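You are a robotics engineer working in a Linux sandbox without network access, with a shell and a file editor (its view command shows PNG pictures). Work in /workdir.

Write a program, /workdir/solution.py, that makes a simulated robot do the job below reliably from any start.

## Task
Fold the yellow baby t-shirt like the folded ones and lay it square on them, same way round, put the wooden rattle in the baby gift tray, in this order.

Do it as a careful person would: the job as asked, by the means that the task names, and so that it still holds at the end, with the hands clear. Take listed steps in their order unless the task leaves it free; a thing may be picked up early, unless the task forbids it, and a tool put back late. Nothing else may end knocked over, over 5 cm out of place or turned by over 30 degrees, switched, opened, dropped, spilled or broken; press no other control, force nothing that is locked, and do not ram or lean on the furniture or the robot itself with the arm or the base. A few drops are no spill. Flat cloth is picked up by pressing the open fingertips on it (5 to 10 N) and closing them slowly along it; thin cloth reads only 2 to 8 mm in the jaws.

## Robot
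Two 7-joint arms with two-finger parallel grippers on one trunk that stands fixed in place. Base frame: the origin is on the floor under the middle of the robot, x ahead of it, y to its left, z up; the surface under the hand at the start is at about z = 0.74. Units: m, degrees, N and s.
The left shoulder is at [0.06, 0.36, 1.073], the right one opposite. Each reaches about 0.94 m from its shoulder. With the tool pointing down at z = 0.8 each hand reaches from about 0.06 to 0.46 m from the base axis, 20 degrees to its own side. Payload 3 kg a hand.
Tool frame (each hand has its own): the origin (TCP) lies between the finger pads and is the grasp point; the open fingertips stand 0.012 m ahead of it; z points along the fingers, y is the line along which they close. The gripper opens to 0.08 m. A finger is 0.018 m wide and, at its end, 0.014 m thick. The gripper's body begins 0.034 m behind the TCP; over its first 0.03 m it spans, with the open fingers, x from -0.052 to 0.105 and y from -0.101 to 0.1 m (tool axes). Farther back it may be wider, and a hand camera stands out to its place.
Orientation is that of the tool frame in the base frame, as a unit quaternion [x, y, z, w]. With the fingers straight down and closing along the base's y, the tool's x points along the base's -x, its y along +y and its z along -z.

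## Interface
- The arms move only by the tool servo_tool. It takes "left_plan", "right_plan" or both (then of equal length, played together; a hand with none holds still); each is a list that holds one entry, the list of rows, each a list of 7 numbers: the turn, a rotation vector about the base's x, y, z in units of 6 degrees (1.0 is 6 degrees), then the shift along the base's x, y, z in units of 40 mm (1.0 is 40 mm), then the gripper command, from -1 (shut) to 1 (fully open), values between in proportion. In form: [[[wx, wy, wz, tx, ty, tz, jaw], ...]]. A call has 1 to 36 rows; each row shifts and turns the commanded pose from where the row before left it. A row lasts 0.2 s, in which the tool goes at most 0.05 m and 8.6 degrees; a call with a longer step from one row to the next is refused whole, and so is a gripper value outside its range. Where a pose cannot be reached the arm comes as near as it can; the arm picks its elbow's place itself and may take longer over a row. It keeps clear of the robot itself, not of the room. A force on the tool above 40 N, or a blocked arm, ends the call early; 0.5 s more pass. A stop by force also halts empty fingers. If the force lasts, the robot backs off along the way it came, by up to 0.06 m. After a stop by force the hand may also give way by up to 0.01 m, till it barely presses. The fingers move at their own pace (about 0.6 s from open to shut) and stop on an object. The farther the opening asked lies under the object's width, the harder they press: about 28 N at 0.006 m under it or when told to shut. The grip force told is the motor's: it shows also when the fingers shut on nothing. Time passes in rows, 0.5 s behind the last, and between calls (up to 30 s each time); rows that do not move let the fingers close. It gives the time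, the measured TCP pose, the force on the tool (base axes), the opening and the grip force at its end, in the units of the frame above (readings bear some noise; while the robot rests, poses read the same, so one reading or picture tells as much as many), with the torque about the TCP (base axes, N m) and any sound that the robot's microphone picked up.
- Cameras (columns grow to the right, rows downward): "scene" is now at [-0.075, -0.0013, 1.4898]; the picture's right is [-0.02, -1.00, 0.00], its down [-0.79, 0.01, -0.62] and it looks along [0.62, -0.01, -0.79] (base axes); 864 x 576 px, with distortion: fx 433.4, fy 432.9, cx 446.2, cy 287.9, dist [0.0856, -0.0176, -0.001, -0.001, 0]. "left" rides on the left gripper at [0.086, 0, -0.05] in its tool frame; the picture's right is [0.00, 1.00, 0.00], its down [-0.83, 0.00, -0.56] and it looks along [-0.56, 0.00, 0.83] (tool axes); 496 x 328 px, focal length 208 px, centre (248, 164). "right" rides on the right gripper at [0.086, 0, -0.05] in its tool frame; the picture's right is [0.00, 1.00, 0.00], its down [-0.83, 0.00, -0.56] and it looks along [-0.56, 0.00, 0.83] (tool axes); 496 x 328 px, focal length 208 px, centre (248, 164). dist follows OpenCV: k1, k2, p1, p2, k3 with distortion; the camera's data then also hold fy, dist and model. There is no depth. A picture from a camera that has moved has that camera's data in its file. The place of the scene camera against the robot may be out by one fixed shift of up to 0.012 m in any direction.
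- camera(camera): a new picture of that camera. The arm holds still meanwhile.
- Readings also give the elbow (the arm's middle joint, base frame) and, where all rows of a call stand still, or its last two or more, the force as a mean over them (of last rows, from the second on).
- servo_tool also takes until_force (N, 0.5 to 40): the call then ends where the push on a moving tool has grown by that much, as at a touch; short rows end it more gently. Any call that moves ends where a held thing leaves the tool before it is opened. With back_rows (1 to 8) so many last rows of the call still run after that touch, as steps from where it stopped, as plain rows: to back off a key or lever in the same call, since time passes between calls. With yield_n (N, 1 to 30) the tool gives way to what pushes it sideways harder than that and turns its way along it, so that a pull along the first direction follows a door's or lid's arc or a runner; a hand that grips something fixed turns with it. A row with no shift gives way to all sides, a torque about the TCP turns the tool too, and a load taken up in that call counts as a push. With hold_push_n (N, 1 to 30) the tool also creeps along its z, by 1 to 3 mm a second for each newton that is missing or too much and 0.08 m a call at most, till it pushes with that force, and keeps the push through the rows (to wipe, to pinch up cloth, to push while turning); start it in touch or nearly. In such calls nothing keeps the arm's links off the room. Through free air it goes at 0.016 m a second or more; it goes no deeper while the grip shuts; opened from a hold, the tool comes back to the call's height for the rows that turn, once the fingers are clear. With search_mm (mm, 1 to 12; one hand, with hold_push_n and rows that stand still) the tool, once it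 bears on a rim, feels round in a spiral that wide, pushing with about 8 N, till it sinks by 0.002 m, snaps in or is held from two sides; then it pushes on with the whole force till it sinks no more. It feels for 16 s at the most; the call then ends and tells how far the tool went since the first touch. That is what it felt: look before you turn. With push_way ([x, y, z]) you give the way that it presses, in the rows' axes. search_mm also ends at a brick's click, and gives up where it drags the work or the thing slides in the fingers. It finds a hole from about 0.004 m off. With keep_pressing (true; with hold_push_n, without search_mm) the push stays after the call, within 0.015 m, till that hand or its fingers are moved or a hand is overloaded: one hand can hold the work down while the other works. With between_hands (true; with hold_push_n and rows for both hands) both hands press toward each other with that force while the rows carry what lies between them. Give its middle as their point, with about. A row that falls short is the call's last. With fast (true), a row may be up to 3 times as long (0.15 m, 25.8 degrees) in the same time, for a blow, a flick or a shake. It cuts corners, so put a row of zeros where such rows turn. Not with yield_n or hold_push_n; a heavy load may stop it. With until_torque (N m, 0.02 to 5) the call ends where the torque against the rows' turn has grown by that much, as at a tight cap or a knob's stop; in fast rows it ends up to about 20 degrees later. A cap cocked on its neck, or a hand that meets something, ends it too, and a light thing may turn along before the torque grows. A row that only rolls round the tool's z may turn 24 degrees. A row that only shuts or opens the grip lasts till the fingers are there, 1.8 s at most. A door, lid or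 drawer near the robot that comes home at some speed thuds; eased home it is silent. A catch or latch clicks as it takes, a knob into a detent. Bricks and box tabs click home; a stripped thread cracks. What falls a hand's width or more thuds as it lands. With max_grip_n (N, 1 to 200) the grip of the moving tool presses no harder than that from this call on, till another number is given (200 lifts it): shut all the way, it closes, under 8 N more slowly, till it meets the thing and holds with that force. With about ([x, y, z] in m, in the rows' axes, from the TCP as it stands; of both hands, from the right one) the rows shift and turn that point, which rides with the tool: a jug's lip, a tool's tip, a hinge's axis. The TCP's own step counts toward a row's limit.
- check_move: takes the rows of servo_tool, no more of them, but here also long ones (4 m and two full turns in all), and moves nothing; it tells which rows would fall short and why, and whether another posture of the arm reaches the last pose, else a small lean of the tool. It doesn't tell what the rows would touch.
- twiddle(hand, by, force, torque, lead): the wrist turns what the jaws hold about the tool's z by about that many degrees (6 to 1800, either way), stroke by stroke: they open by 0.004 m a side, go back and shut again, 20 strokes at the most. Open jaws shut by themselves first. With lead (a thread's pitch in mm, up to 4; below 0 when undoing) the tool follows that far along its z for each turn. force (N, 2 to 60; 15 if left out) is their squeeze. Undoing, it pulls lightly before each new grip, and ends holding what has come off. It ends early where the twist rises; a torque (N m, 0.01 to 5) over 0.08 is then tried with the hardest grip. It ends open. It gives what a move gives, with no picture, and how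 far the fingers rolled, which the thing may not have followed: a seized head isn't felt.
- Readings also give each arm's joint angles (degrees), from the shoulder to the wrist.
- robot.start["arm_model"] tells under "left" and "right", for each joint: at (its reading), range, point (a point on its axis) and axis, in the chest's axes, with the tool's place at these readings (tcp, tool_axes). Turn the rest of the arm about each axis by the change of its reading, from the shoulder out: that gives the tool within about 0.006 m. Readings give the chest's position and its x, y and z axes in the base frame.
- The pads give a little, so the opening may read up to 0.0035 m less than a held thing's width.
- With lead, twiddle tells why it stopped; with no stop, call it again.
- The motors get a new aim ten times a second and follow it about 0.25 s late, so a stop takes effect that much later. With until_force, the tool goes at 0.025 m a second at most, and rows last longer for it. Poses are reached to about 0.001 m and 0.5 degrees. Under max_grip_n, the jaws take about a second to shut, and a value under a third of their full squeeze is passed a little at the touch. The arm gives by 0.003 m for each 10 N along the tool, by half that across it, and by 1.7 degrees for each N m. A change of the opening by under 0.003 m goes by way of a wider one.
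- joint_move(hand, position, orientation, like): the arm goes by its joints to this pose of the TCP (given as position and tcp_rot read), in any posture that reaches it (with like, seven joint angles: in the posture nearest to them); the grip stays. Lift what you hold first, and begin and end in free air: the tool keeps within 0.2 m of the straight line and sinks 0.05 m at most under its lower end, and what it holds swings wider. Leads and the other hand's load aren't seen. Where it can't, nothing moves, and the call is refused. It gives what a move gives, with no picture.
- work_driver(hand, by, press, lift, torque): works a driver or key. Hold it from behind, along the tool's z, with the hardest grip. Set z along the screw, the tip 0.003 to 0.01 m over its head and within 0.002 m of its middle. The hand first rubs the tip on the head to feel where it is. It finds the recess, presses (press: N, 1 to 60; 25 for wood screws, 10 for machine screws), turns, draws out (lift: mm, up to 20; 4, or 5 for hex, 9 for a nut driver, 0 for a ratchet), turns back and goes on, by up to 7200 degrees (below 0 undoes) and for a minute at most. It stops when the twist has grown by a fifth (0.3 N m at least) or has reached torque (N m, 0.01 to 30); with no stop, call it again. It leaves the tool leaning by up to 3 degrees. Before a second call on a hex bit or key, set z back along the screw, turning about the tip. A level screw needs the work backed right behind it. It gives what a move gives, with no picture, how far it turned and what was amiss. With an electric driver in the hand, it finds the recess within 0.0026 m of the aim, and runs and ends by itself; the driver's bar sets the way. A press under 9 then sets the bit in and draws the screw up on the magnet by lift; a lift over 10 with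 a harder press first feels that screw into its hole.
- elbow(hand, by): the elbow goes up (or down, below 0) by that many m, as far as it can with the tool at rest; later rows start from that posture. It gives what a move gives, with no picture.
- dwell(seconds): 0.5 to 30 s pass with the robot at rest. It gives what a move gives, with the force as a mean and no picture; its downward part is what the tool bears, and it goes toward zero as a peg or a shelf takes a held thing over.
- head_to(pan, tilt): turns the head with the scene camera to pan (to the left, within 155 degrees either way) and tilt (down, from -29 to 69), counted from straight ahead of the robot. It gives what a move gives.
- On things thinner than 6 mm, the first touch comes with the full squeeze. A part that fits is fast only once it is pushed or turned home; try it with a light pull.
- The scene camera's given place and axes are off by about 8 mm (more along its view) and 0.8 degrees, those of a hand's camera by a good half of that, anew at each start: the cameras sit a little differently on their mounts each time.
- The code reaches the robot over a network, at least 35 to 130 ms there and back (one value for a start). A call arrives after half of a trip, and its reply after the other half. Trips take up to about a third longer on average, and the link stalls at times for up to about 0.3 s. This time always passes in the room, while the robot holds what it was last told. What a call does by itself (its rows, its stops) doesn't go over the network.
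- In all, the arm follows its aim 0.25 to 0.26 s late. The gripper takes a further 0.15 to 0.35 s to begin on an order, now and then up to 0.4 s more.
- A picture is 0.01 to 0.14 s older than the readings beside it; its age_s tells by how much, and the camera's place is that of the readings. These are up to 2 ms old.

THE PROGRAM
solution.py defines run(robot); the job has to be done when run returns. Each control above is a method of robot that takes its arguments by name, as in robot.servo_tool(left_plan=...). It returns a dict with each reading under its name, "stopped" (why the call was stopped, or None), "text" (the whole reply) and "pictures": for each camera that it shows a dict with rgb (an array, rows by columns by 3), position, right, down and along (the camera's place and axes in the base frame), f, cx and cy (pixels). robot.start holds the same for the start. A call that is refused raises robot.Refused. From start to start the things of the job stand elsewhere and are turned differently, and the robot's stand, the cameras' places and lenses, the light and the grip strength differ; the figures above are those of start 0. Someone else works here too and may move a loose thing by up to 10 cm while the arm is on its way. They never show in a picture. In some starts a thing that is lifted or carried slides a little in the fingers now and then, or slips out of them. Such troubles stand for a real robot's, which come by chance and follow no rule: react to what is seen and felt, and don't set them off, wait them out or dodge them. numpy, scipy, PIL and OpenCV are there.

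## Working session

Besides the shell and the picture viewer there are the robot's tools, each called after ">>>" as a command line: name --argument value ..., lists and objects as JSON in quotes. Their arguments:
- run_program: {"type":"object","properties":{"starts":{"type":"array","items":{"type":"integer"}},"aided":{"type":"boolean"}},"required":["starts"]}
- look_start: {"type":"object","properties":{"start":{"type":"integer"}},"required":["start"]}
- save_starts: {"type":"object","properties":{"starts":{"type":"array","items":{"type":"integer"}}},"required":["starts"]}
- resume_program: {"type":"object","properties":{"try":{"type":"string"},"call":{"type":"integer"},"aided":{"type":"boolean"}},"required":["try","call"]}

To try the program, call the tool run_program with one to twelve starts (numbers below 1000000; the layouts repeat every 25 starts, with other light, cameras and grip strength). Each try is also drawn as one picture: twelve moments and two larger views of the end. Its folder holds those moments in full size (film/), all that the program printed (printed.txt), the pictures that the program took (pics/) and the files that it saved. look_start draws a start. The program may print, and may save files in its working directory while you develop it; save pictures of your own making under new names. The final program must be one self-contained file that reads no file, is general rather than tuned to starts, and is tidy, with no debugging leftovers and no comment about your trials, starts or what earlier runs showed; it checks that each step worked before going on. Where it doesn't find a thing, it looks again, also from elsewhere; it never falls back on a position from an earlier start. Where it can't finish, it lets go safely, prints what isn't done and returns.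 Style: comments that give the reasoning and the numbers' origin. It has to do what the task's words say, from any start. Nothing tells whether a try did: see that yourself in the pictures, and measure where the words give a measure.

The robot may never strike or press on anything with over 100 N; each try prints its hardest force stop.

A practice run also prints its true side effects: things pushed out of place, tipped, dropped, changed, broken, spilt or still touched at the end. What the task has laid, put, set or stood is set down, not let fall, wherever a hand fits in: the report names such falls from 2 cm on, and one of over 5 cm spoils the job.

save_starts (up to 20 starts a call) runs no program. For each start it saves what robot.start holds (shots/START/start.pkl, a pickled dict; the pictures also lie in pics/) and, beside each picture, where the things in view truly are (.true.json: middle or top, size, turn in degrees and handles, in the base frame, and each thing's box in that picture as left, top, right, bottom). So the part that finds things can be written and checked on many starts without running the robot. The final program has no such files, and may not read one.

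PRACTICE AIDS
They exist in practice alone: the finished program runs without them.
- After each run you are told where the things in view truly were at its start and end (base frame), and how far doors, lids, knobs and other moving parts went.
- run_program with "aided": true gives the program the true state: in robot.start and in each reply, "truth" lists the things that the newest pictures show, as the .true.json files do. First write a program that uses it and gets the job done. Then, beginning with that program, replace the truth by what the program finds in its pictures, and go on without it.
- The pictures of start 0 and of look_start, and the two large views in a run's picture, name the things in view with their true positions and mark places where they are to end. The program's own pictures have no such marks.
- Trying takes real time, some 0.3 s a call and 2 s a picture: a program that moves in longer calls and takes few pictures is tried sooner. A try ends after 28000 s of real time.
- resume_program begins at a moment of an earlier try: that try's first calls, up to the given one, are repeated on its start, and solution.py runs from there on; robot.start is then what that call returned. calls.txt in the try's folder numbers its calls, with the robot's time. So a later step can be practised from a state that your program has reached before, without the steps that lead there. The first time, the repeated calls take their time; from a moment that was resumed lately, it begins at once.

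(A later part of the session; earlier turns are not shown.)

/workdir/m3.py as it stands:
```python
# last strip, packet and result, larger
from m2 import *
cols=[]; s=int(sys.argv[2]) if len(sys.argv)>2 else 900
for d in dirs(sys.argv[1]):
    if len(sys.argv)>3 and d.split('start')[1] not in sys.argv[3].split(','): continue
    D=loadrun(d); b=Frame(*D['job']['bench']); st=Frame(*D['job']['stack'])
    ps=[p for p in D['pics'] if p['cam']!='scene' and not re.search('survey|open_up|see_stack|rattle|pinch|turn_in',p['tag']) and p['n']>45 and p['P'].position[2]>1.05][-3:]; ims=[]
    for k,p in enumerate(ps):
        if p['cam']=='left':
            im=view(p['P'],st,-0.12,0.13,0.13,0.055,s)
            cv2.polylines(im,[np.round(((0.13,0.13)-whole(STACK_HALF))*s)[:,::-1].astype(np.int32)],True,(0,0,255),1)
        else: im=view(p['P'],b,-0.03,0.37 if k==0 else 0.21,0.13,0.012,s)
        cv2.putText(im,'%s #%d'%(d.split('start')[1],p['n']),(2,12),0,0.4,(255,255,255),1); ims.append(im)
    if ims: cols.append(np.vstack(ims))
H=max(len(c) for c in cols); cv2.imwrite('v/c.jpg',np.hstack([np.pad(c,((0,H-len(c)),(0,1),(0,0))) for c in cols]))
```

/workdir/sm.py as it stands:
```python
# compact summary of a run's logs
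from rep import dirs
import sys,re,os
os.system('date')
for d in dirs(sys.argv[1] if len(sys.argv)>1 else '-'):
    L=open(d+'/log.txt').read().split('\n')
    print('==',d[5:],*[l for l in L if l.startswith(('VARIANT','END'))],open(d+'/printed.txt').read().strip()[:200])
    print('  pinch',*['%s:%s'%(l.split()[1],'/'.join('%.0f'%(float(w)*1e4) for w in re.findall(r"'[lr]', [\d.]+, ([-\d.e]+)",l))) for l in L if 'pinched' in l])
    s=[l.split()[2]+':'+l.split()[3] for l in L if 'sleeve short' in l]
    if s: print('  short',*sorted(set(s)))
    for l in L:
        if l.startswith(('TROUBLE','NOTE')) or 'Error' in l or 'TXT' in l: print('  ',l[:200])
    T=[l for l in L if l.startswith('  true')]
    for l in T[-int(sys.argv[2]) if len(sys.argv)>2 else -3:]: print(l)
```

>>> run_program --starts '[50,51,52,53,54,55,56,57,61,62,63,64]'

```text
start 50: the program ran to its end; ended at 289 s after 150 calls; force stops 0; side effects: none; picture: runs/040_start50/film.png
truly, at the start (base frame, m): yellow baby t-shirt middle [0.489, -0.142, 0.761], its own corners (two of the hem, then the upper outer ends) [[0.415, -0.21, 0.742], [0.467, -0.204, 0.761], [0.567, -0.237, 0.743], [0.467, -0.045, 0.741]], the middle of its top edge [0.569, -0.186, 0.748], 26% lying open; wooden rattle middle [0.734, 0.141, 0.76], turned -70.0 degrees; tray top [0.482, 0.197, 0.745], turned -91.0 degrees; folded baby t-shirt middle [0.537, 0.195, 0.775], turned -90.0 degrees; folded baby t-shirt middle [0.537, 0.194, 0.755], turned -91.0 degrees; baby gift tray middle [0.482, 0.197, 0.751], turned -91.0 degrees; long lavender rose middle [0.696, 0.368, 0.754], turned 180.0 degrees; long lavender rose middle [0.696, 0.457, 0.754], turned 180.0 degrees; short lavender rose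 middle [0.574, 0.412, 0.754], turned 0.0 degrees; short lavender rose middle [0.574, 0.502, 0.754], turned 0.0 degrees
truly, at the end (base frame, m): yellow baby t-shirt middle [0.523, 0.194, 0.801], its own corners (two of the hem, then the upper outer ends) [[0.593, 0.226, 0.787], [0.585, 0.159, 0.791], [0.561, 0.235, 0.804], [0.545, 0.126, 0.801]], the middle of its top edge [0.61, 0.18, 0.788], 24% lying open; wooden rattle middle [0.356, 0.193, 0.765], turned -91.0 degrees; handle peg middle [0.565, -0.531, 0.771], turned -90.0 degrees; handle peg middle [0.565, -0.579, 0.771], turned -90.0 degrees; long lavender rose middle [0.696, 0.457, 0.754], turned 180.0 degrees; peg block middle [0.565, -0.555, 0.757], turned -90.0 degrees; long lavender rose middle [0.696, 0.368, 0.754], turned 180.0 degrees; eight-sided vase middle [0.55, 0.74, 0.84], turned -67.0 degrees; short divider middle [0.675, -0.555, 0.768], turned 0.0 degrees; short lavender rose middle [0.574, 0.502, 0.754], turned 0.0 degrees; short lavender rose middle [0.574, 0.562, 0.754], turned 0.0 degrees; short lavender rose middle [0.574, 0.412, 0.754], turned 0.0 degrees; stem grid middle [0.392, 0.74, 0.774], turned -67.0 degrees; short lavender rose middle [0.574, 0.622, 0.754], turned 0.0 degrees; long divider middle [0.75, -0.519, 0.768], turned 0.0 degrees; short divider middle [0.75, -0.591, 0.768], turned 0.0 degrees

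start 51: the program ran to its end; ended at 300 s after 145 calls; force stops 0; side effects: none; picture: runs/040_start51/film.png
truly, at the start (base frame, m): yellow baby t-shirt middle [0.587, -0.08, 0.761], its own corners (two of the hem, then the upper outer ends) [[0.524, -0.158, 0.742], [0.575, -0.144, 0.761], [0.679, -0.161, 0.743], [0.551, 0.013, 0.741]], the middle of its top edge [0.673, -0.111, 0.748], 27% lying open; wooden rattle middle [0.831, 0.087, 0.76], turned 116.0 degrees; tray top [0.583, 0.189, 0.745], turned -97.0 degrees; folded baby t-shirt middle [0.637, 0.181, 0.775], turned -96.0 degrees; baby gift tray middle [0.583, 0.189, 0.751], turned -97.0 degrees; folded baby t-shirt middle [0.637, 0.176, 0.755], turned -97.0 degrees; long lavender rose middle [0.796, 0.368, 0.754], turned 180.0 degrees; long lavender rose middle [0.796, 0.457, 0.754], turned 180.0 degrees; short lavender rose middle [0.674, 0.412, 0.754], turned 0.0 degrees
truly, at the end (base frame, m): yellow baby t-shirt middle [0.631, 0.182, 0.802], its own corners (two of the hem, then the upper outer ends) [[0.706, 0.215, 0.794], [0.687, 0.137, 0.79], [0.681, 0.21, 0.803], [0.669, 0.127, 0.801]], the middle of its top edge [0.72, 0.165, 0.792], 25% lying open; wooden rattle middle [0.46, 0.224, 0.765], turned 83.0 degrees; tray top [0.583, 0.189, 0.745], turned -97.0 degrees; handle peg middle [0.665, -0.531, 0.771], turned -90.0 degrees; handle peg middle [0.665, -0.579, 0.771], turned -90.0 degrees; long lavender rose middle [0.796, 0.457, 0.754], turned 180.0 degrees; peg block middle [0.665, -0.555, 0.757], turned -90.0 degrees; stem grid middle [0.492, 0.74, 0.774], turned -68.0 degrees; long lavender rose middle [0.796, 0.368, 0.754], turned 180.0 degrees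; eight-sided vase middle [0.65, 0.74, 0.84], turned -68.0 degrees; short divider middle [0.775, -0.555, 0.768], turned 0.0 degrees; short lavender rose middle [0.674, 0.502, 0.754], turned 0.0 degrees; short lavender rose middle [0.675, 0.562, 0.754], turned 0.0 degrees; short lavender rose middle [0.674, 0.412, 0.754], turned 0.0 degrees; short lavender rose middle [0.675, 0.622, 0.754], turned 0.0 degrees; baby gift tray middle [0.583, 0.189, 0.751], turned -97.0 degrees

start 52: the program ran to its end; ended at 296 s after 146 calls; force stops 0; side effects: none; picture: runs/040_start52/film.png
truly, at the start (base frame, m): yellow baby t-shirt middle [0.453, 0.011, 0.761], its own corners (two of the hem, then the upper outer ends) [[0.389, -0.067, 0.742], [0.44, -0.053, 0.761], [0.544, -0.071, 0.743], [0.418, 0.105, 0.741]], the middle of its top edge [0.539, -0.02, 0.748], 26% lying open; wooden rattle middle [0.785, 0.337, 0.76], turned -87.0 degrees; tray top [0.482, 0.29, 0.745], turned -82.0 degrees; folded baby t-shirt middle [0.537, 0.296, 0.775], turned -81.0 degrees; baby gift tray middle [0.482, 0.29, 0.751], turned -82.0 degrees; folded baby t-shirt middle [0.538, 0.301, 0.755], turned -82.0 degrees; long lavender rose middle [0.646, 0.518, 0.754], turned 180.0 degrees; long lavender rose middle [0.646, 0.607, 0.754], turned 180.0 degrees; handle peg middle [0.515, -0.381, 0.771], turned -90.0 degrees; short lavender rose middle [0.525, 0.562, 0.754], turned 0.0 degrees; peg block middle [0.515, -0.405, 0.757], turned -90.0 degrees; handle peg middle [0.515, -0.429, 0.771], turned -90.0 degrees; short divider middle [0.625, -0.405, 0.768], turned 0.0 degrees; long divider middle [0.7, -0.369, 0.768], turned 0.0 degrees
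truly, at the end (base frame, m): yellow baby t-shirt middle [0.529, 0.295, 0.802], its own corners (two of the hem, then the upper outer ends) [[0.597, 0.33, 0.8], [0.602, 0.266, 0.792], [0.559, 0.348, 0.802], [0.57, 0.251, 0.807]], the middle of its top edge [0.618, 0.301, 0.787], 26% lying open; wooden rattle middle [0.359, 0.27, 0.765], turned -82.0 degrees; tray top [0.482, 0.29, 0.745], turned -82.0 degrees; handle peg middle [0.515, -0.429, 0.771], turned -90.0 degrees; long lavender rose middle [0.646, 0.518, 0.754], turned 180.0 degrees; handle peg middle [0.515, -0.381, 0.771], turned -90.0 degrees; long lavender rose middle [0.646, 0.607, 0.754], turned 180.0 degrees; peg block middle [0.515, -0.405, 0.757], turned -90.0 degrees; short lavender rose middle [0.525, 0.562, 0.754], turned 0.0 degrees; short divider middle [0.625, -0.405, 0.768], turned 0.0 degrees; folded baby t-shirt middle [0.537, 0.296, 0.775], turned -81.0 degrees; folded baby t-shirt middle [0.538, 0.301, 0.755], turned -82.0 degrees; short lavender rose middle [0.525, 0.652, 0.754], turned 0.0 degrees; baby gift tray middle [0.482, 0.29, 0.751], turned -82.0 degrees; short divider middle [0.7, -0.441, 0.768], turned 0.0 degrees; short lavender rose middle [0.525, 0.712, 0.754], turned 0.0 degrees

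start 53: the program ran to its end; ended at 287 s after 142 calls; force stops 0; side effects: none; picture: runs/040_start53/film.png
truly, at the start (base frame, m): yellow baby t-shirt middle [0.539, -0.177, 0.761], its own corners (two of the hem, then the upper outer ends) [[0.479, -0.258, 0.742], [0.529, -0.241, 0.761], [0.634, -0.255, 0.743], [0.499, -0.085, 0.741]], the middle of its top edge [0.626, -0.204, 0.748], 27% lying open; wooden rattle middle [0.826, 0.136, 0.76], turned 147.0 degrees; tray top [0.482, 0.084, 0.745], turned -96.0 degrees; folded baby t-shirt middle [0.536, 0.077, 0.775], turned -95.0 degrees; folded baby t-shirt middle [0.536, 0.073, 0.755], turned -96.0 degrees; baby gift tray middle [0.482, 0.084, 0.751], turned -96.0 degrees; long lavender rose middle [0.696, 0.268, 0.754], turned 180.0 degrees; short lavender rose middle [0.574, 0.312, 0.754], turned 0.0 degrees; long lavender rose middle [0.696, 0.357, 0.754], turned 180.0 degrees; handle peg middle [0.565, -0.631, 0.771], turned -90.0 degrees; short lavender rose middle [0.574, 0.402, 0.754], turned 0.0 degrees; peg block middle [0.565, -0.655, 0.757], turned -90.0 degrees; handle peg middle [0.565, -0.679, 0.771], turned -90.0 degrees; short divider middle [0.675, -0.655, 0.768], turned 0.0 degrees; long divider middle [0.75, -0.619, 0.768], turned 0.0 degrees; short lavender rose middle [0.574, 0.462, 0.754], turned 0.0 degrees
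truly, at the end (base frame, m): yellow baby t-shirt middle [0.533, 0.071, 0.799], its own corners (two of the hem, then the upper outer ends) [[0.624, 0.143, 0.799], [0.579, 0.017, 0.787], [0.573, 0.117, 0.809], [0.578, 0.02, 0.801]], the middle of its top edge [0.619, 0.029, 0.786], 28% lying open; wooden rattle middle [0.36, 0.113, 0.765], turned 84.0 degrees; tray top [0.482, 0.084, 0.745], turned -96.0 degrees; eight-sided vase middle [0.55, 0.64, 0.84], turned -68.0 degrees; handle peg middle [0.565, -0.631, 0.771], turned -90.0 degrees; stem grid middle [0.392, 0.64, 0.774], turned -68.0 degrees; long lavender rose middle [0.696, 0.357, 0.754], turned 180.0 degrees; handle peg middle [0.565, -0.679, 0.771], turned -90.0 degrees; peg block middle [0.565, -0.655, 0.757], turned -90.0 degrees; short lavender rose middle [0.575, 0.522, 0.754], turned 0.0 degrees; short lavender rose middle [0.574, 0.462, 0.754], turned 0.0 degrees; short lavender rose middle [0.574, 0.402, 0.754], turned 0.0 degrees; long lavender rose middle [0.696, 0.268, 0.754], turned 180.0 degrees; short divider middle [0.675, -0.655, 0.768], turned 0.0 degrees; short lavender rose middle [0.574, 0.312, 0.754], turned 0.0 degrees; long divider middle [0.75, -0.619, 0.768], turned 0.0 degrees

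start 54: the program ran to its end; ended at 318 s after 153 calls; force stops 0; side effects: none; picture: runs/040_start54/film.png
truly, at the start (base frame, m): yellow baby t-shirt middle [0.494, -0.116, 0.761], its own corners (two of the hem, then the upper outer ends) [[0.41, -0.171, 0.742], [0.463, -0.173, 0.761], [0.556, -0.222, 0.743], [0.49, -0.016, 0.741]], the middle of its top edge [0.567, -0.172, 0.748], 27% lying open; wooden rattle middle [0.783, 0.171, 0.76], turned 179.0 degrees; tray top [0.476, 0.18, 0.745], turned -86.0 degrees; long lavender rose middle [0.696, 0.368, 0.754], turned 180.0 degrees; short lavender rose middle [0.574, 0.412, 0.754], turned 0.0 degrees; long lavender rose middle [0.696, 0.457, 0.754], turned 180.0 degrees; folded baby t-shirt middle [0.531, 0.182, 0.775], turned -86.0 degrees; short lavender rose middle [0.574, 0.502, 0.754], turned 0.0 degrees; folded baby t-shirt middle [0.533, 0.185, 0.755], turned -87.0 degrees; baby gift tray middle [0.476, 0.18, 0.751], turned -86.0 degrees; short lavender rose middle [0.574, 0.562, 0.754], turned 0.0 degrees; short lavender rose middle [0.574, 0.622, 0.754], turned 0.0 degrees; long divider middle [0.75, -0.519, 0.768], turned 0.0 degrees
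truly, at the end (base frame, m): yellow baby t-shirt middle [0.512, 0.178, 0.8], its own corners (two of the hem, then the upper outer ends) [[0.58, 0.217, 0.789], [0.567, 0.125, 0.79], [0.554, 0.231, 0.81], [0.548, 0.128, 0.803]], the middle of its top edge [0.606, 0.173, 0.787], 25% lying open; wooden rattle middle [0.351, 0.182, 0.765], turned 94.0 degrees; handle peg middle [0.565, -0.531, 0.771], turned -90.0 degrees; handle peg middle [0.565, -0.579, 0.771], turned -90.0 degrees; long lavender rose middle [0.696, 0.457, 0.754], turned 180.0 degrees; peg block middle [0.565, -0.555, 0.757], turned -90.0 degrees; long lavender rose middle [0.696, 0.368, 0.754], turned 180.0 degrees; eight-sided vase middle [0.55, 0.74, 0.84], turned -67.0 degrees; short divider middle [0.675, -0.555, 0.768], turned 0.0 degrees; short lavender rose middle [0.574, 0.502, 0.754], turned 0.0 degrees; short lavender rose middle [0.574, 0.562, 0.754], turned 0.0 degrees; short lavender rose middle [0.574, 0.412, 0.754], turned 0.0 degrees; stem grid middle [0.392, 0.74, 0.774], turned -67.0 degrees; short lavender rose middle [0.574, 0.622, 0.754], turned 0.0 degrees; long divider middle [0.75, -0.519, 0.768], turned 0.0 degrees; short divider middle [0.75, -0.591, 0.768], turned 0.0 degrees

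start 55: the program ran to its end; ended at 421 s after 209 calls; force stops 0; side effects: none; picture: runs/040_start55/film.png
truly, at the start (base frame, m): yellow baby t-shirt middle [0.516, -0.098, 0.762], its own corners (two of the hem, then the upper outer ends) [[0.433, -0.16, 0.742], [0.488, -0.157, 0.76], [0.585, -0.201, 0.743], [0.505, 0.001, 0.755]], the middle of its top edge [0.591, -0.153, 0.749], 26% lying open; wooden rattle middle [0.8, 0.051, 0.76], turned 61.0 degrees; tray top [0.47, 0.103, 0.745], turned -70.0 degrees; folded baby t-shirt middle [0.522, 0.121, 0.775], turned -69.0 degrees; folded baby t-shirt middle [0.522, 0.127, 0.755], turned -70.0 degrees; long lavender rose middle [0.646, 0.318, 0.754], turned 180.0 degrees; short lavender rose middle [0.524, 0.362, 0.754], turned 0.0 degrees; baby gift tray middle [0.47, 0.103, 0.751], turned -70.0 degrees; long lavender rose middle [0.646, 0.407, 0.754], turned 180.0 degrees; short lavender rose middle [0.524, 0.452, 0.754], turned 0.0 degrees; short lavender rose middle [0.525, 0.512, 0.754], turned 0.0 degrees
truly, at the end (base frame, m): yellow baby t-shirt middle [0.503, 0.118, 0.801], its own corners (two of the hem, then the upper outer ends) [[0.578, 0.175, 0.803], [0.589, 0.145, 0.804], [0.531, 0.121, 0.809], [0.546, 0.121, 0.8]], the middle of its top edge [0.574, 0.148, 0.81], 25% lying open; wooden rattle middle [0.351, 0.072, 0.765], turned 111.0 degrees; handle peg middle [0.515, -0.581, 0.771], turned -90.0 degrees; eight-sided vase middle [0.5, 0.69, 0.84], turned -68.0 degrees; handle peg middle [0.515, -0.629, 0.771], turned -90.0 degrees; long lavender rose middle [0.646, 0.407, 0.754], turned 180.0 degrees; peg block middle [0.515, -0.605, 0.757], turned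 -90.0 degrees; short lavender rose middle [0.525, 0.512, 0.754], turned 0.0 degrees; short lavender rose middle [0.524, 0.452, 0.754], turned 0.0 degrees; short lavender rose middle [0.525, 0.572, 0.754], turned 0.0 degrees; short divider middle [0.625, -0.605, 0.768], turned 0.0 degrees; long lavender rose middle [0.646, 0.318, 0.754], turned 180.0 degrees; stem grid middle [0.342, 0.69, 0.774], turned -68.0 degrees; short lavender rose middle [0.524, 0.362, 0.754], turned 0.0 degrees; long divider middle [0.7, -0.569, 0.768], turned 0.0 degrees; short divider middle [0.7, -0.641, 0.768], turned 0.0 degrees

start 56: the program ran to its end; ended at 380 s after 201 calls; force stops 0; side effects: none; picture: runs/040_start56/film.png
truly, at the start (base frame, m): yellow baby t-shirt middle [0.467, -0.232, 0.761], its own corners (two of the hem, then the upper outer ends) [[0.44, -0.328, 0.742], [0.481, -0.295, 0.761], [0.583, -0.27, 0.743], [0.397, -0.16, 0.741]], the middle of its top edge [0.558, -0.226, 0.748], 27% lying open; wooden rattle middle [0.739, 0.199, 0.76], turned 69.0 degrees; tray top [0.463, 0.083, 0.745], turned -86.0 degrees; short lavender rose middle [0.524, 0.362, 0.754], turned 0.0 degrees; long lavender rose middle [0.646, 0.318, 0.754], turned 180.0 degrees; folded baby t-shirt middle [0.518, 0.085, 0.775], turned -86.0 degrees; long lavender rose middle [0.646, 0.407, 0.754], turned 180.0 degrees; short lavender rose middle [0.524, 0.452, 0.754], turned 0.0 degrees; folded baby t-shirt middle [0.52, 0.088, 0.755], turned -87.0 degrees; baby gift tray middle [0.463, 0.083, 0.751], turned -86.0 degrees; short lavender rose middle [0.525, 0.512, 0.754], turned 0.0 degrees; handle peg middle [0.515, -0.581, 0.771], turned -90.0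 degrees; short lavender rose middle [0.525, 0.572, 0.754], turned 0.0 degrees; peg block middle [0.515, -0.605, 0.757], turned -90.0 degrees; handle peg middle [0.515, -0.629, 0.771], turned -90.0 degrees
truly, at the end (base frame, m): yellow baby t-shirt middle [0.523, -0.284, 0.748], its own corners (two of the hem, then the upper outer ends) [[0.63, -0.411, 0.742], [0.656, -0.346, 0.749], [0.601, -0.112, 0.743], [0.457, -0.236, 0.741]], the middle of its top edge [0.409, -0.2, 0.742], 61% lying open; wooden rattle middle [0.739, 0.199, 0.76], turned 69.0 degrees; tray top [0.463, 0.083, 0.745], turned -86.0 degrees; handle peg middle [0.515, -0.581, 0.771], turned -90.0 degrees; handle peg middle [0.515, -0.629, 0.771], turned -90.0 degrees; eight-sided vase middle [0.5, 0.69, 0.84], turned -68.0 degrees; long lavender rose middle [0.646, 0.407, 0.754], turned 180.0 degrees; peg block middle [0.515, -0.605, 0.757], turned -90.0 degrees; short lavender rose middle [0.525, 0.512, 0.754], turned 0.0 degrees; short lavender rose middle [0.524, 0.452, 0.754], turned 0.0 degrees; short lavender rose middle [0.525, 0.572, 0.754], turned 0.0 degrees; short divider middle [0.625, -0.605, 0.768], turned 0.0 degrees; long lavender rose middle [0.646, 0.318, 0.754], turned 180.0 degrees; stem grid middle [0.342, 0.69, 0.774], turned -68.0 degrees; short lavender rose middle [0.524, 0.362, 0.754], turned 0.0 degrees; long divider middle [0.7, -0.569, 0.768], turned 0.0 degrees
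Not done: the shirt is not folded and stacked, and the rattle is not in the tray (the shirt does not come to lie open).

start 57: the program ran to its end; ended at 292 s after 144 calls; force stops 0; side effects: none; picture: runs/040_start57/film.png
truly, at the start (base frame, m): yellow baby t-shirt middle [0.407, -0.243, 0.761], its own corners (two of the hem, then the upper outer ends) [[0.346, -0.323, 0.742], [0.397, -0.307, 0.761], [0.501, -0.322, 0.743], [0.369, -0.151, 0.741]], the middle of its top edge [0.494, -0.271, 0.748], 27% lying open; wooden rattle middle [0.759, 0.045, 0.76], turned 145.0 degrees; tray top [0.451, 0.044, 0.745], turned -87.0 degrees; short lavender rose middle [0.524, 0.262, 0.754], turned 0.0 degrees; long lavender rose middle [0.646, 0.218, 0.754], turned 180.0 degrees; folded baby t-shirt middle [0.506, 0.045, 0.775], turned -87.0 degrees; short lavender rose middle [0.524, 0.352, 0.754], turned 0.0 degrees; long lavender rose middle [0.646, 0.307, 0.754], turned 180.0 degrees; folded baby t-shirt middle [0.508, 0.047, 0.755], turned -88.0 degrees; short lavender rose middle [0.524, 0.412, 0.754], turned 0.0 degrees; baby gift tray middle [0.451, 0.044, 0.751], turned -87.0 degrees; short lavender rose middle [0.524, 0.472, 0.754], turned 0.0 degrees; handle peg middle [0.515, -0.681, 0.771], turned -90.0 degrees; peg block middle [0.515, -0.705, 0.757], turned -90.0 degrees; handle peg middle [0.515, -0.729, 0.771], turned -90.0 degrees
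truly, at the end (base frame, m): yellow baby t-shirt middle [0.492, 0.046, 0.8], its own corners (two of the hem, then the upper outer ends) [[0.561, 0.091, 0.787], [0.569, 0.009, 0.792], [0.524, 0.1, 0.805], [0.526, 0.016, 0.799]], the middle of its top edge [0.578, 0.037, 0.79], 26% lying open; wooden rattle middle [0.325, 0.046, 0.765], turned 93.0 degrees; eight-sided vase middle [0.5, 0.59, 0.84], turned -67.0 degrees; stem grid middle [0.342, 0.59, 0.774], turned -67.0 degrees; handle peg middle [0.515, -0.681, 0.771], turned -90.0 degrees; short lavender rose middle [0.524, 0.472, 0.754], turned 0.0 degrees; short lavender rose middle [0.524, 0.412, 0.754], turned 0.0 degrees; long lavender rose middle [0.646, 0.307, 0.754], turned 180.0 degrees; handle peg middle [0.515, -0.729, 0.771], turned -90.0 degrees; peg block middle [0.515, -0.705, 0.757], turned -90.0 degrees; short lavender rose middle [0.524, 0.352, 0.754], turned 0.0 degrees; bow collar middle [0.68, 0.59, 0.755], turned 90.0 degrees; short divider middle [0.625, -0.705, 0.768], turned 0.0 degrees; long lavender rose middle [0.646, 0.218, 0.754], turned 180.0 degrees; short lavender rose middle [0.524, 0.262, 0.754], turned 0.0 degrees; long divider middle [0.7, -0.669, 0.768], turned 0.0 degrees

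start 61: the program ran to its end; ended at 286 s after 138 calls; force stops 0; side effects: none; picture: runs/040_start61/film.png
truly, at the start (base frame, m): yellow baby t-shirt middle [0.514, -0.185, 0.761], its own corners (two of the hem, then the upper outer ends) [[0.451, -0.263, 0.742], [0.502, -0.249, 0.761], [0.606, -0.266, 0.743], [0.478, -0.092, 0.741]], the middle of its top edge [0.6, -0.215, 0.748], 27% lying open; wooden rattle middle [0.744, 0.128, 0.76], turned -97.0 degrees; tray top [0.474, 0.055, 0.745], turned -92.0 degrees; folded baby t-shirt middle [0.528, 0.051, 0.775], turned -92.0 degrees; long lavender rose middle [0.696, 0.268, 0.754], turned 180.0 degrees; folded baby t-shirt middle [0.528, 0.05, 0.755], turned -93.0 degrees; baby gift tray middle [0.474, 0.055, 0.751], turned -92.0 degrees; long lavender rose middle [0.696, 0.357, 0.754], turned 180.0 degrees; short lavender rose middle [0.574, 0.312, 0.754], turned 0.0 degrees; short lavender rose middle [0.574, 0.402, 0.754], turned 0.0 degrees; short lavender rose middle [0.574, 0.462, 0.754], turned 0.0 degrees
truly, at the end (base frame, m): yellow baby t-shirt middle [0.517, 0.044, 0.8], its own corners (two of the hem, then the upper outer ends) [[0.586, 0.091, 0.791], [0.573, -0.004, 0.79], [0.562, 0.081, 0.803], [0.544, -0.012, 0.801]], the middle of its top edge [0.598, 0.014, 0.792], 25% lying open; wooden rattle middle [0.35, 0.058, 0.765], turned -92.0 degrees; eight-sided vase middle [0.55, 0.64, 0.84], turned -68.0 degrees; handle peg middle [0.565, -0.631, 0.771], turned -90.0 degrees; stem grid middle [0.392, 0.64, 0.774], turned -68.0 degrees; long lavender rose middle [0.696, 0.357, 0.754], turned 180.0 degrees; handle peg middle [0.565, -0.679, 0.771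], turned -90.0 degrees; peg block middle [0.565, -0.655, 0.757], turned -90.0 degrees; short lavender rose middle [0.575, 0.522, 0.754], turned 0.0 degrees; short lavender rose middle [0.574, 0.462, 0.754], turned 0.0 degrees; short lavender rose middle [0.574, 0.402, 0.754], turned 0.0 degrees; long lavender rose middle [0.696, 0.268, 0.754], turned 180.0 degrees; short divider middle [0.675, -0.655, 0.768], turned 0.0 degrees; short lavender rose middle [0.574, 0.312, 0.754], turned 0.0 degrees; long divider middle [0.75, -0.619, 0.768], turned 0.0 degrees; bow collar middle [0.73, 0.64, 0.755], turned 90.0 degrees

start 62: the program ran to its end; ended at 300 s after 145 calls; force stops 0; side effects: none; picture: runs/040_start62/film.png
truly, at the start (base frame, m): yellow baby t-shirt middle [0.488, -0.172, 0.761], its own corners (two of the hem, then the upper outer ends) [[0.456, -0.266, 0.742], [0.499, -0.236, 0.761], [0.603, -0.217, 0.743], [0.423, -0.096, 0.741]], the middle of its top edge [0.58, -0.171, 0.748], 26% lying open; wooden rattle middle [0.757, 0.217, 0.76], turned -159.0 degrees; tray top [0.454, 0.138, 0.745], turned -98.0 degrees; folded baby t-shirt middle [0.508, 0.129, 0.775], turned -98.0 degrees; long lavender rose middle [0.646, 0.368, 0.754], turned 180.0 degrees; folded baby t-shirt middle [0.508, 0.123, 0.755], turned -99.0 degrees; baby gift tray middle [0.454, 0.138, 0.751], turned -98.0 degrees; long lavender rose middle [0.646, 0.457, 0.754], turned 180.0 degrees; short lavender rose middle [0.524, 0.412, 0.754], turned 0.0 degrees; handle peg middle [0.515, -0.531, 0.771], turned -90.0 degrees; short lavender rose middle [0.524, 0.502, 0.754], turned 0.0 degrees
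truly, at the end (base frame, m): yellow baby t-shirt middle [0.501, 0.125, 0.799], its own corners (two of the hem, then the upper outer ends) [[0.586, 0.177, 0.792], [0.559, 0.063, 0.789], [0.546, 0.159, 0.801], [0.533, 0.08, 0.805]], the middle of its top edge [0.588, 0.095, 0.787], 28% lying open; wooden rattle middle [0.331, 0.163, 0.765], turned 83.0 degrees; tray top [0.454, 0.138, 0.745], turned -98.0 degrees; handle peg middle [0.515, -0.531, 0.771], turned -90.0 degrees; handle peg middle [0.515, -0.579, 0.771], turned -90.0 degrees; long lavender rose middle [0.646, 0.457, 0.754], turned 180.0 degrees; peg block middle [0.515, -0.555, 0.757], turned -90.0 degrees; long lavender rose middle [0.646, 0.368, 0.754], turned 180.0 degrees; short lavender rose middle [0.524, 0.502, 0.754], turned 0.0 degrees; short divider middle [0.625, -0.555, 0.768], turned 0.0 degrees; eight-sided vase middle [0.5, 0.74, 0.84], turned -68.0 degrees; short lavender rose middle [0.525, 0.562, 0.754], turned 0.0 degrees; short lavender rose middle [0.524, 0.412, 0.754], turned 0.0 degrees; short lavender rose middle [0.525, 0.622, 0.754], turned 0.0 degrees; long divider middle [0.7, -0.519, 0.768], turned 0.0 degrees; stem grid middle [0.342, 0.74, 0.774], turned -68.0 degrees

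start 63: the program ran to its end; ended at 322 s after 160 calls; force stops 0; side effects: none; picture: runs/040_start63/film.png
truly, at the start (base frame, m): yellow baby t-shirt middle [0.447, -0.153, 0.761], its own corners (two of the hem, then the upper outer ends) [[0.37, -0.218, 0.742], [0.423, -0.214, 0.761], [0.522, -0.251, 0.743], [0.429, -0.055, 0.741]], the middle of its top edge [0.526, -0.2, 0.748], 27% lying open; wooden rattle middle [0.737, 0.194, 0.76], turned -93.0 degrees; tray top [0.424, 0.102, 0.745], turned -92.0 degrees; long lavender rose middle [0.646, 0.318, 0.754], turned 180.0 degrees; folded baby t-shirt middle [0.479, 0.099, 0.775], turned -92.0 degrees; long lavender rose middle [0.646, 0.407, 0.754], turned 180.0 degrees; short lavender rose middle [0.524, 0.362, 0.754], turned 0.0 degrees; folded baby t-shirt middle [0.479, 0.097, 0.755], turned -93.0 degrees; baby gift tray middle [0.424, 0.102, 0.751], turned -92.0 degrees; short lavender rose middle [0.524, 0.452, 0.754], turned 0.0 degrees; short lavender rose middle [0.524, 0.512, 0.754], turned 0.0 degrees; handle peg middle [0.515, -0.581, 0.771], turned -90.0 degrees; long divider middle [0.7, -0.569, 0.768], turned 0.0 degrees; short divider middle [0.625, -0.605, 0.768], turned 0.0 degrees; peg block middle [0.515, -0.605, 0.757], turned -90.0 degrees; handle peg middle [0.515, -0.629, 0.771], turned -90.0 degrees
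truly, at the end (base frame, m): yellow baby t-shirt middle [0.468, 0.096, 0.8], its own corners (two of the hem, then the upper outer ends) [[0.532, 0.12, 0.793], [0.533, 0.053, 0.792], [0.509, 0.091, 0.798], [0.53, 0.068, 0.794]], the middle of its top edge [0.55, 0.067, 0.787], 25% lying open; wooden rattle middle [0.299, 0.107, 0.765], turned -94.0 degrees; handle peg middle [0.515, -0.581, 0.771], turned -90.0 degrees; handle peg middle [0.515, -0.629, 0.771], turned -90.0 degrees; eight-sided vase middle [0.5, 0.69, 0.84], turned -67.0 degrees; long lavender rose middle [0.646, 0.407, 0.754], turned 180.0 degrees; peg block middle [0.515, -0.605, 0.757], turned -90.0 degrees; short lavender rose middle [0.524, 0.512, 0.754], turned 0.0 degrees; short lavender rose middle [0.524, 0.452, 0.754], turned 0.0 degrees; short lavender rose middle [0.524, 0.572, 0.754], turned 0.0 degrees; short divider middle [0.625, -0.605, 0.768], turned 0.0 degrees; long lavender rose middle [0.646, 0.318, 0.754], turned 180.0 degrees; stem grid middle [0.342, 0.69, 0.774], turned -67.0 degrees; short lavender rose middle [0.524, 0.362, 0.754], turned 0.0 degrees; long divider middle [0.7, -0.569, 0.768], turned 0.0 degrees; short divider middle [0.7, -0.641, 0.768], turned 0.0 degrees

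start 64: the program ran to its end; ended at 301 s after 145 calls; force stops 0; side effects: none; picture: runs/040_start64/film.png
truly, at the start (base frame, m): yellow baby t-shirt middle [0.444, -0.172, 0.761], its own corners (two of the hem, then the upper outer ends) [[0.381, -0.25, 0.742], [0.432, -0.236, 0.761], [0.536, -0.253, 0.743], [0.408, -0.078, 0.741]], the middle of its top edge [0.53, -0.203, 0.748], 26% lying open; wooden rattle middle [0.758, 0.138, 0.76], turned -142.0 degrees; tray top [0.468, 0.117, 0.745], turned -91.0 degrees; folded baby t-shirt middle [0.523, 0.115, 0.775], turned -90.0 degrees; folded baby t-shirt middle [0.523, 0.114, 0.755], turned -91.0 degrees; baby gift tray middle [0.468, 0.117, 0.751], turned -91.0 degrees; long lavender rose middle [0.696, 0.318, 0.754], turned 180.0 degrees; short lavender rose middle [0.574, 0.362, 0.754], turned 0.0 degrees; handle peg middle [0.565, -0.581, 0.771], turned -90.0 degrees; long lavender rose middle [0.696, 0.407, 0.754], turned 180.0 degrees; peg block middle [0.565, -0.605, 0.757], turned -90.0 degrees; long divider middle [0.75, -0.569, 0.768], turned 0.0 degrees; short divider middle [0.675, -0.605, 0.768], turned 0.0 degrees; handle peg middle [0.565, -0.629, 0.771], turned -90.0 degrees; short lavender rose middle [0.574, 0.452, 0.754], turned 0.0 degrees; divider stand middle [0.75, -0.605, 0.749], turned 0.0 degrees
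truly, at the end (base frame, m): yellow baby t-shirt middle [0.521, 0.113, 0.8], its own corners (two of the hem, then the upper outer ends) [[0.593, 0.166, 0.791], [0.589, 0.064, 0.79], [0.558, 0.161, 0.807], [0.558, 0.059, 0.805]], the middle of its top edge [0.606, 0.093, 0.787], 26% lying open; wooden rattle middle [0.343, 0.126, 0.765], turned 90.0 degrees; tray top [0.468, 0.117, 0.745], turned -91.0 degrees; handle peg middle [0.565, -0.581, 0.771], turned -90.0 degrees; eight-sided vase middle [0.55, 0.69, 0.84], turned -67.0 degrees; handle peg middle [0.565, -0.629, 0.771], turned -90.0 degrees; long lavender rose middle [0.696, 0.407, 0.754], turned 180.0 degrees; peg block middle [0.565, -0.605, 0.757], turned -90.0 degrees; stem grid middle [0.392, 0.69, 0.774], turned -67.0 degrees; long lavender rose middle [0.696, 0.318, 0.754], turned 180.0 degrees; short lavender rose middle [0.574, 0.512, 0.754], turned 0.0 degrees; short lavender rose middle [0.574, 0.452, 0.754], turned 0.0 degrees; short lavender rose middle [0.574, 0.572, 0.754], turned 0.0 degrees; short divider middle [0.675, -0.605, 0.768], turned 0.0 degrees; short lavender rose middle [0.574, 0.362, 0.754], turned 0.0 degrees; long divider middle [0.75, -0.569, 0.768], turned 0.0 degrees
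```

```bash
cd /workdir && python3 sm.py 040 0 | grep -v "^  short"; python3 m2.py 040 330 50,51,52,53,54,57,61,62,63,64 && cp v/c.jpg v/a.jpg && python3 m3.py 040 690 50,51,52,53,54,55,57,61,62,63,64; grep -h '^>' runs/040_start55/log.txt | cut -d' ' -f2,3 | tr '\n' ';'; echo; grep -h '^>' runs/040_start56/log.txt | cut -d' ' -f2,3 | tr '\n' ';'
```

```text
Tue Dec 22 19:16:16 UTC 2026
== 040_start50 END 150 real 1069 
  pinch 33:43/43 49:43/33 72:38 85:32 100:50/36 123:57/67
== 040_start51 END 145 real 1077 
  pinch 33:40/47 48:52/39 71:46 83:28 98:46/43 120:46/63
== 040_start52 END 146 real 1090 
  pinch 33:41/41 48:36/33 70:35 82:37 97:45/41 120:72/76
== 040_start53 END 142 real 1070 
  pinch 33:47/41 48:43/32 67:43 80:28 95:59/42 117:27/65
== 040_start54 END 153 real 1228 
  pinch 33:47/40 48:43/21 75:54 87:30 103:48/40 126:67/69
== 040_start55 END 209 real 1575 
  pinch 33:25/40 48:42/29 68:46 81:60 93:31 117:1/28 142:4/22 162:18/23 183:73/76
   TROUBLE 117 fold_up/pinch the fingers have not caught the cloth
   TROUBLE 142 fold_up/pinch the fingers have not caught the cloth
== 040_start56 END 201 real 1458 Not done: the shirt is not folded and stacked, and the rattle is not in the tray (the shirt does not come to lie open).
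  pinch 33:40/45 48:55/28 73:59 86:41 98:38 126:55/31
     TXT 34 left hand out of reach, approached as far as the arm can: row 5 (row 5: the arm would meet the other arm; short by 0.004 m and 1.0 degrees)
   TROUBLE 109  the shirt has come out of shape
   TROUBLE 198  the shirt does not come to lie open
== 040_start57 END 144 real 1172 
  pinch 33:46/37 48:40/29 67:26 80:21 96:45/35 117:87/71
== 040_start61 END 138 real 1186 
  pinch 33:39/47 48:39/36 62:43 75:37 90:38/34 112:61/88
== 040_start62 END 145 real 1198 
  pinch 33:41/44 48:27/31 67:33 80:24 96:43/33 119:50/78
== 040_start63 END 160 real 1305 
  pinch 33:46/41 48:40/21 74:57 86:44 98:18 113:42/54 135:47/76
== 040_start64 END 145 real 1192 
  pinch 33:64/45 49:41/33 68:46 81:35 96:42/46 119:41/57
0 survey;23 open_up;27 spread;42 turn_over;57 brush_out;62 fold_side;62 turn_in;76 turn_in;88 fold_side;88 turn_in;100 fold_up;125 fold_up;150 fold_up;170 carry;194 rattle;
0 survey;23 open_up;27 spread;42 turn_over;57 brush_out;62 brush_out;67 fold_side;67 turn_in;81 turn_in;93 fold_side;93 turn_in;114 twist;119 turn_over;137 twist;142 twist;147 twist;152 twist;157 twist;162 twist;168 twist;173 twist;178 twist;183 twist;188 twist;193 twist;
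```

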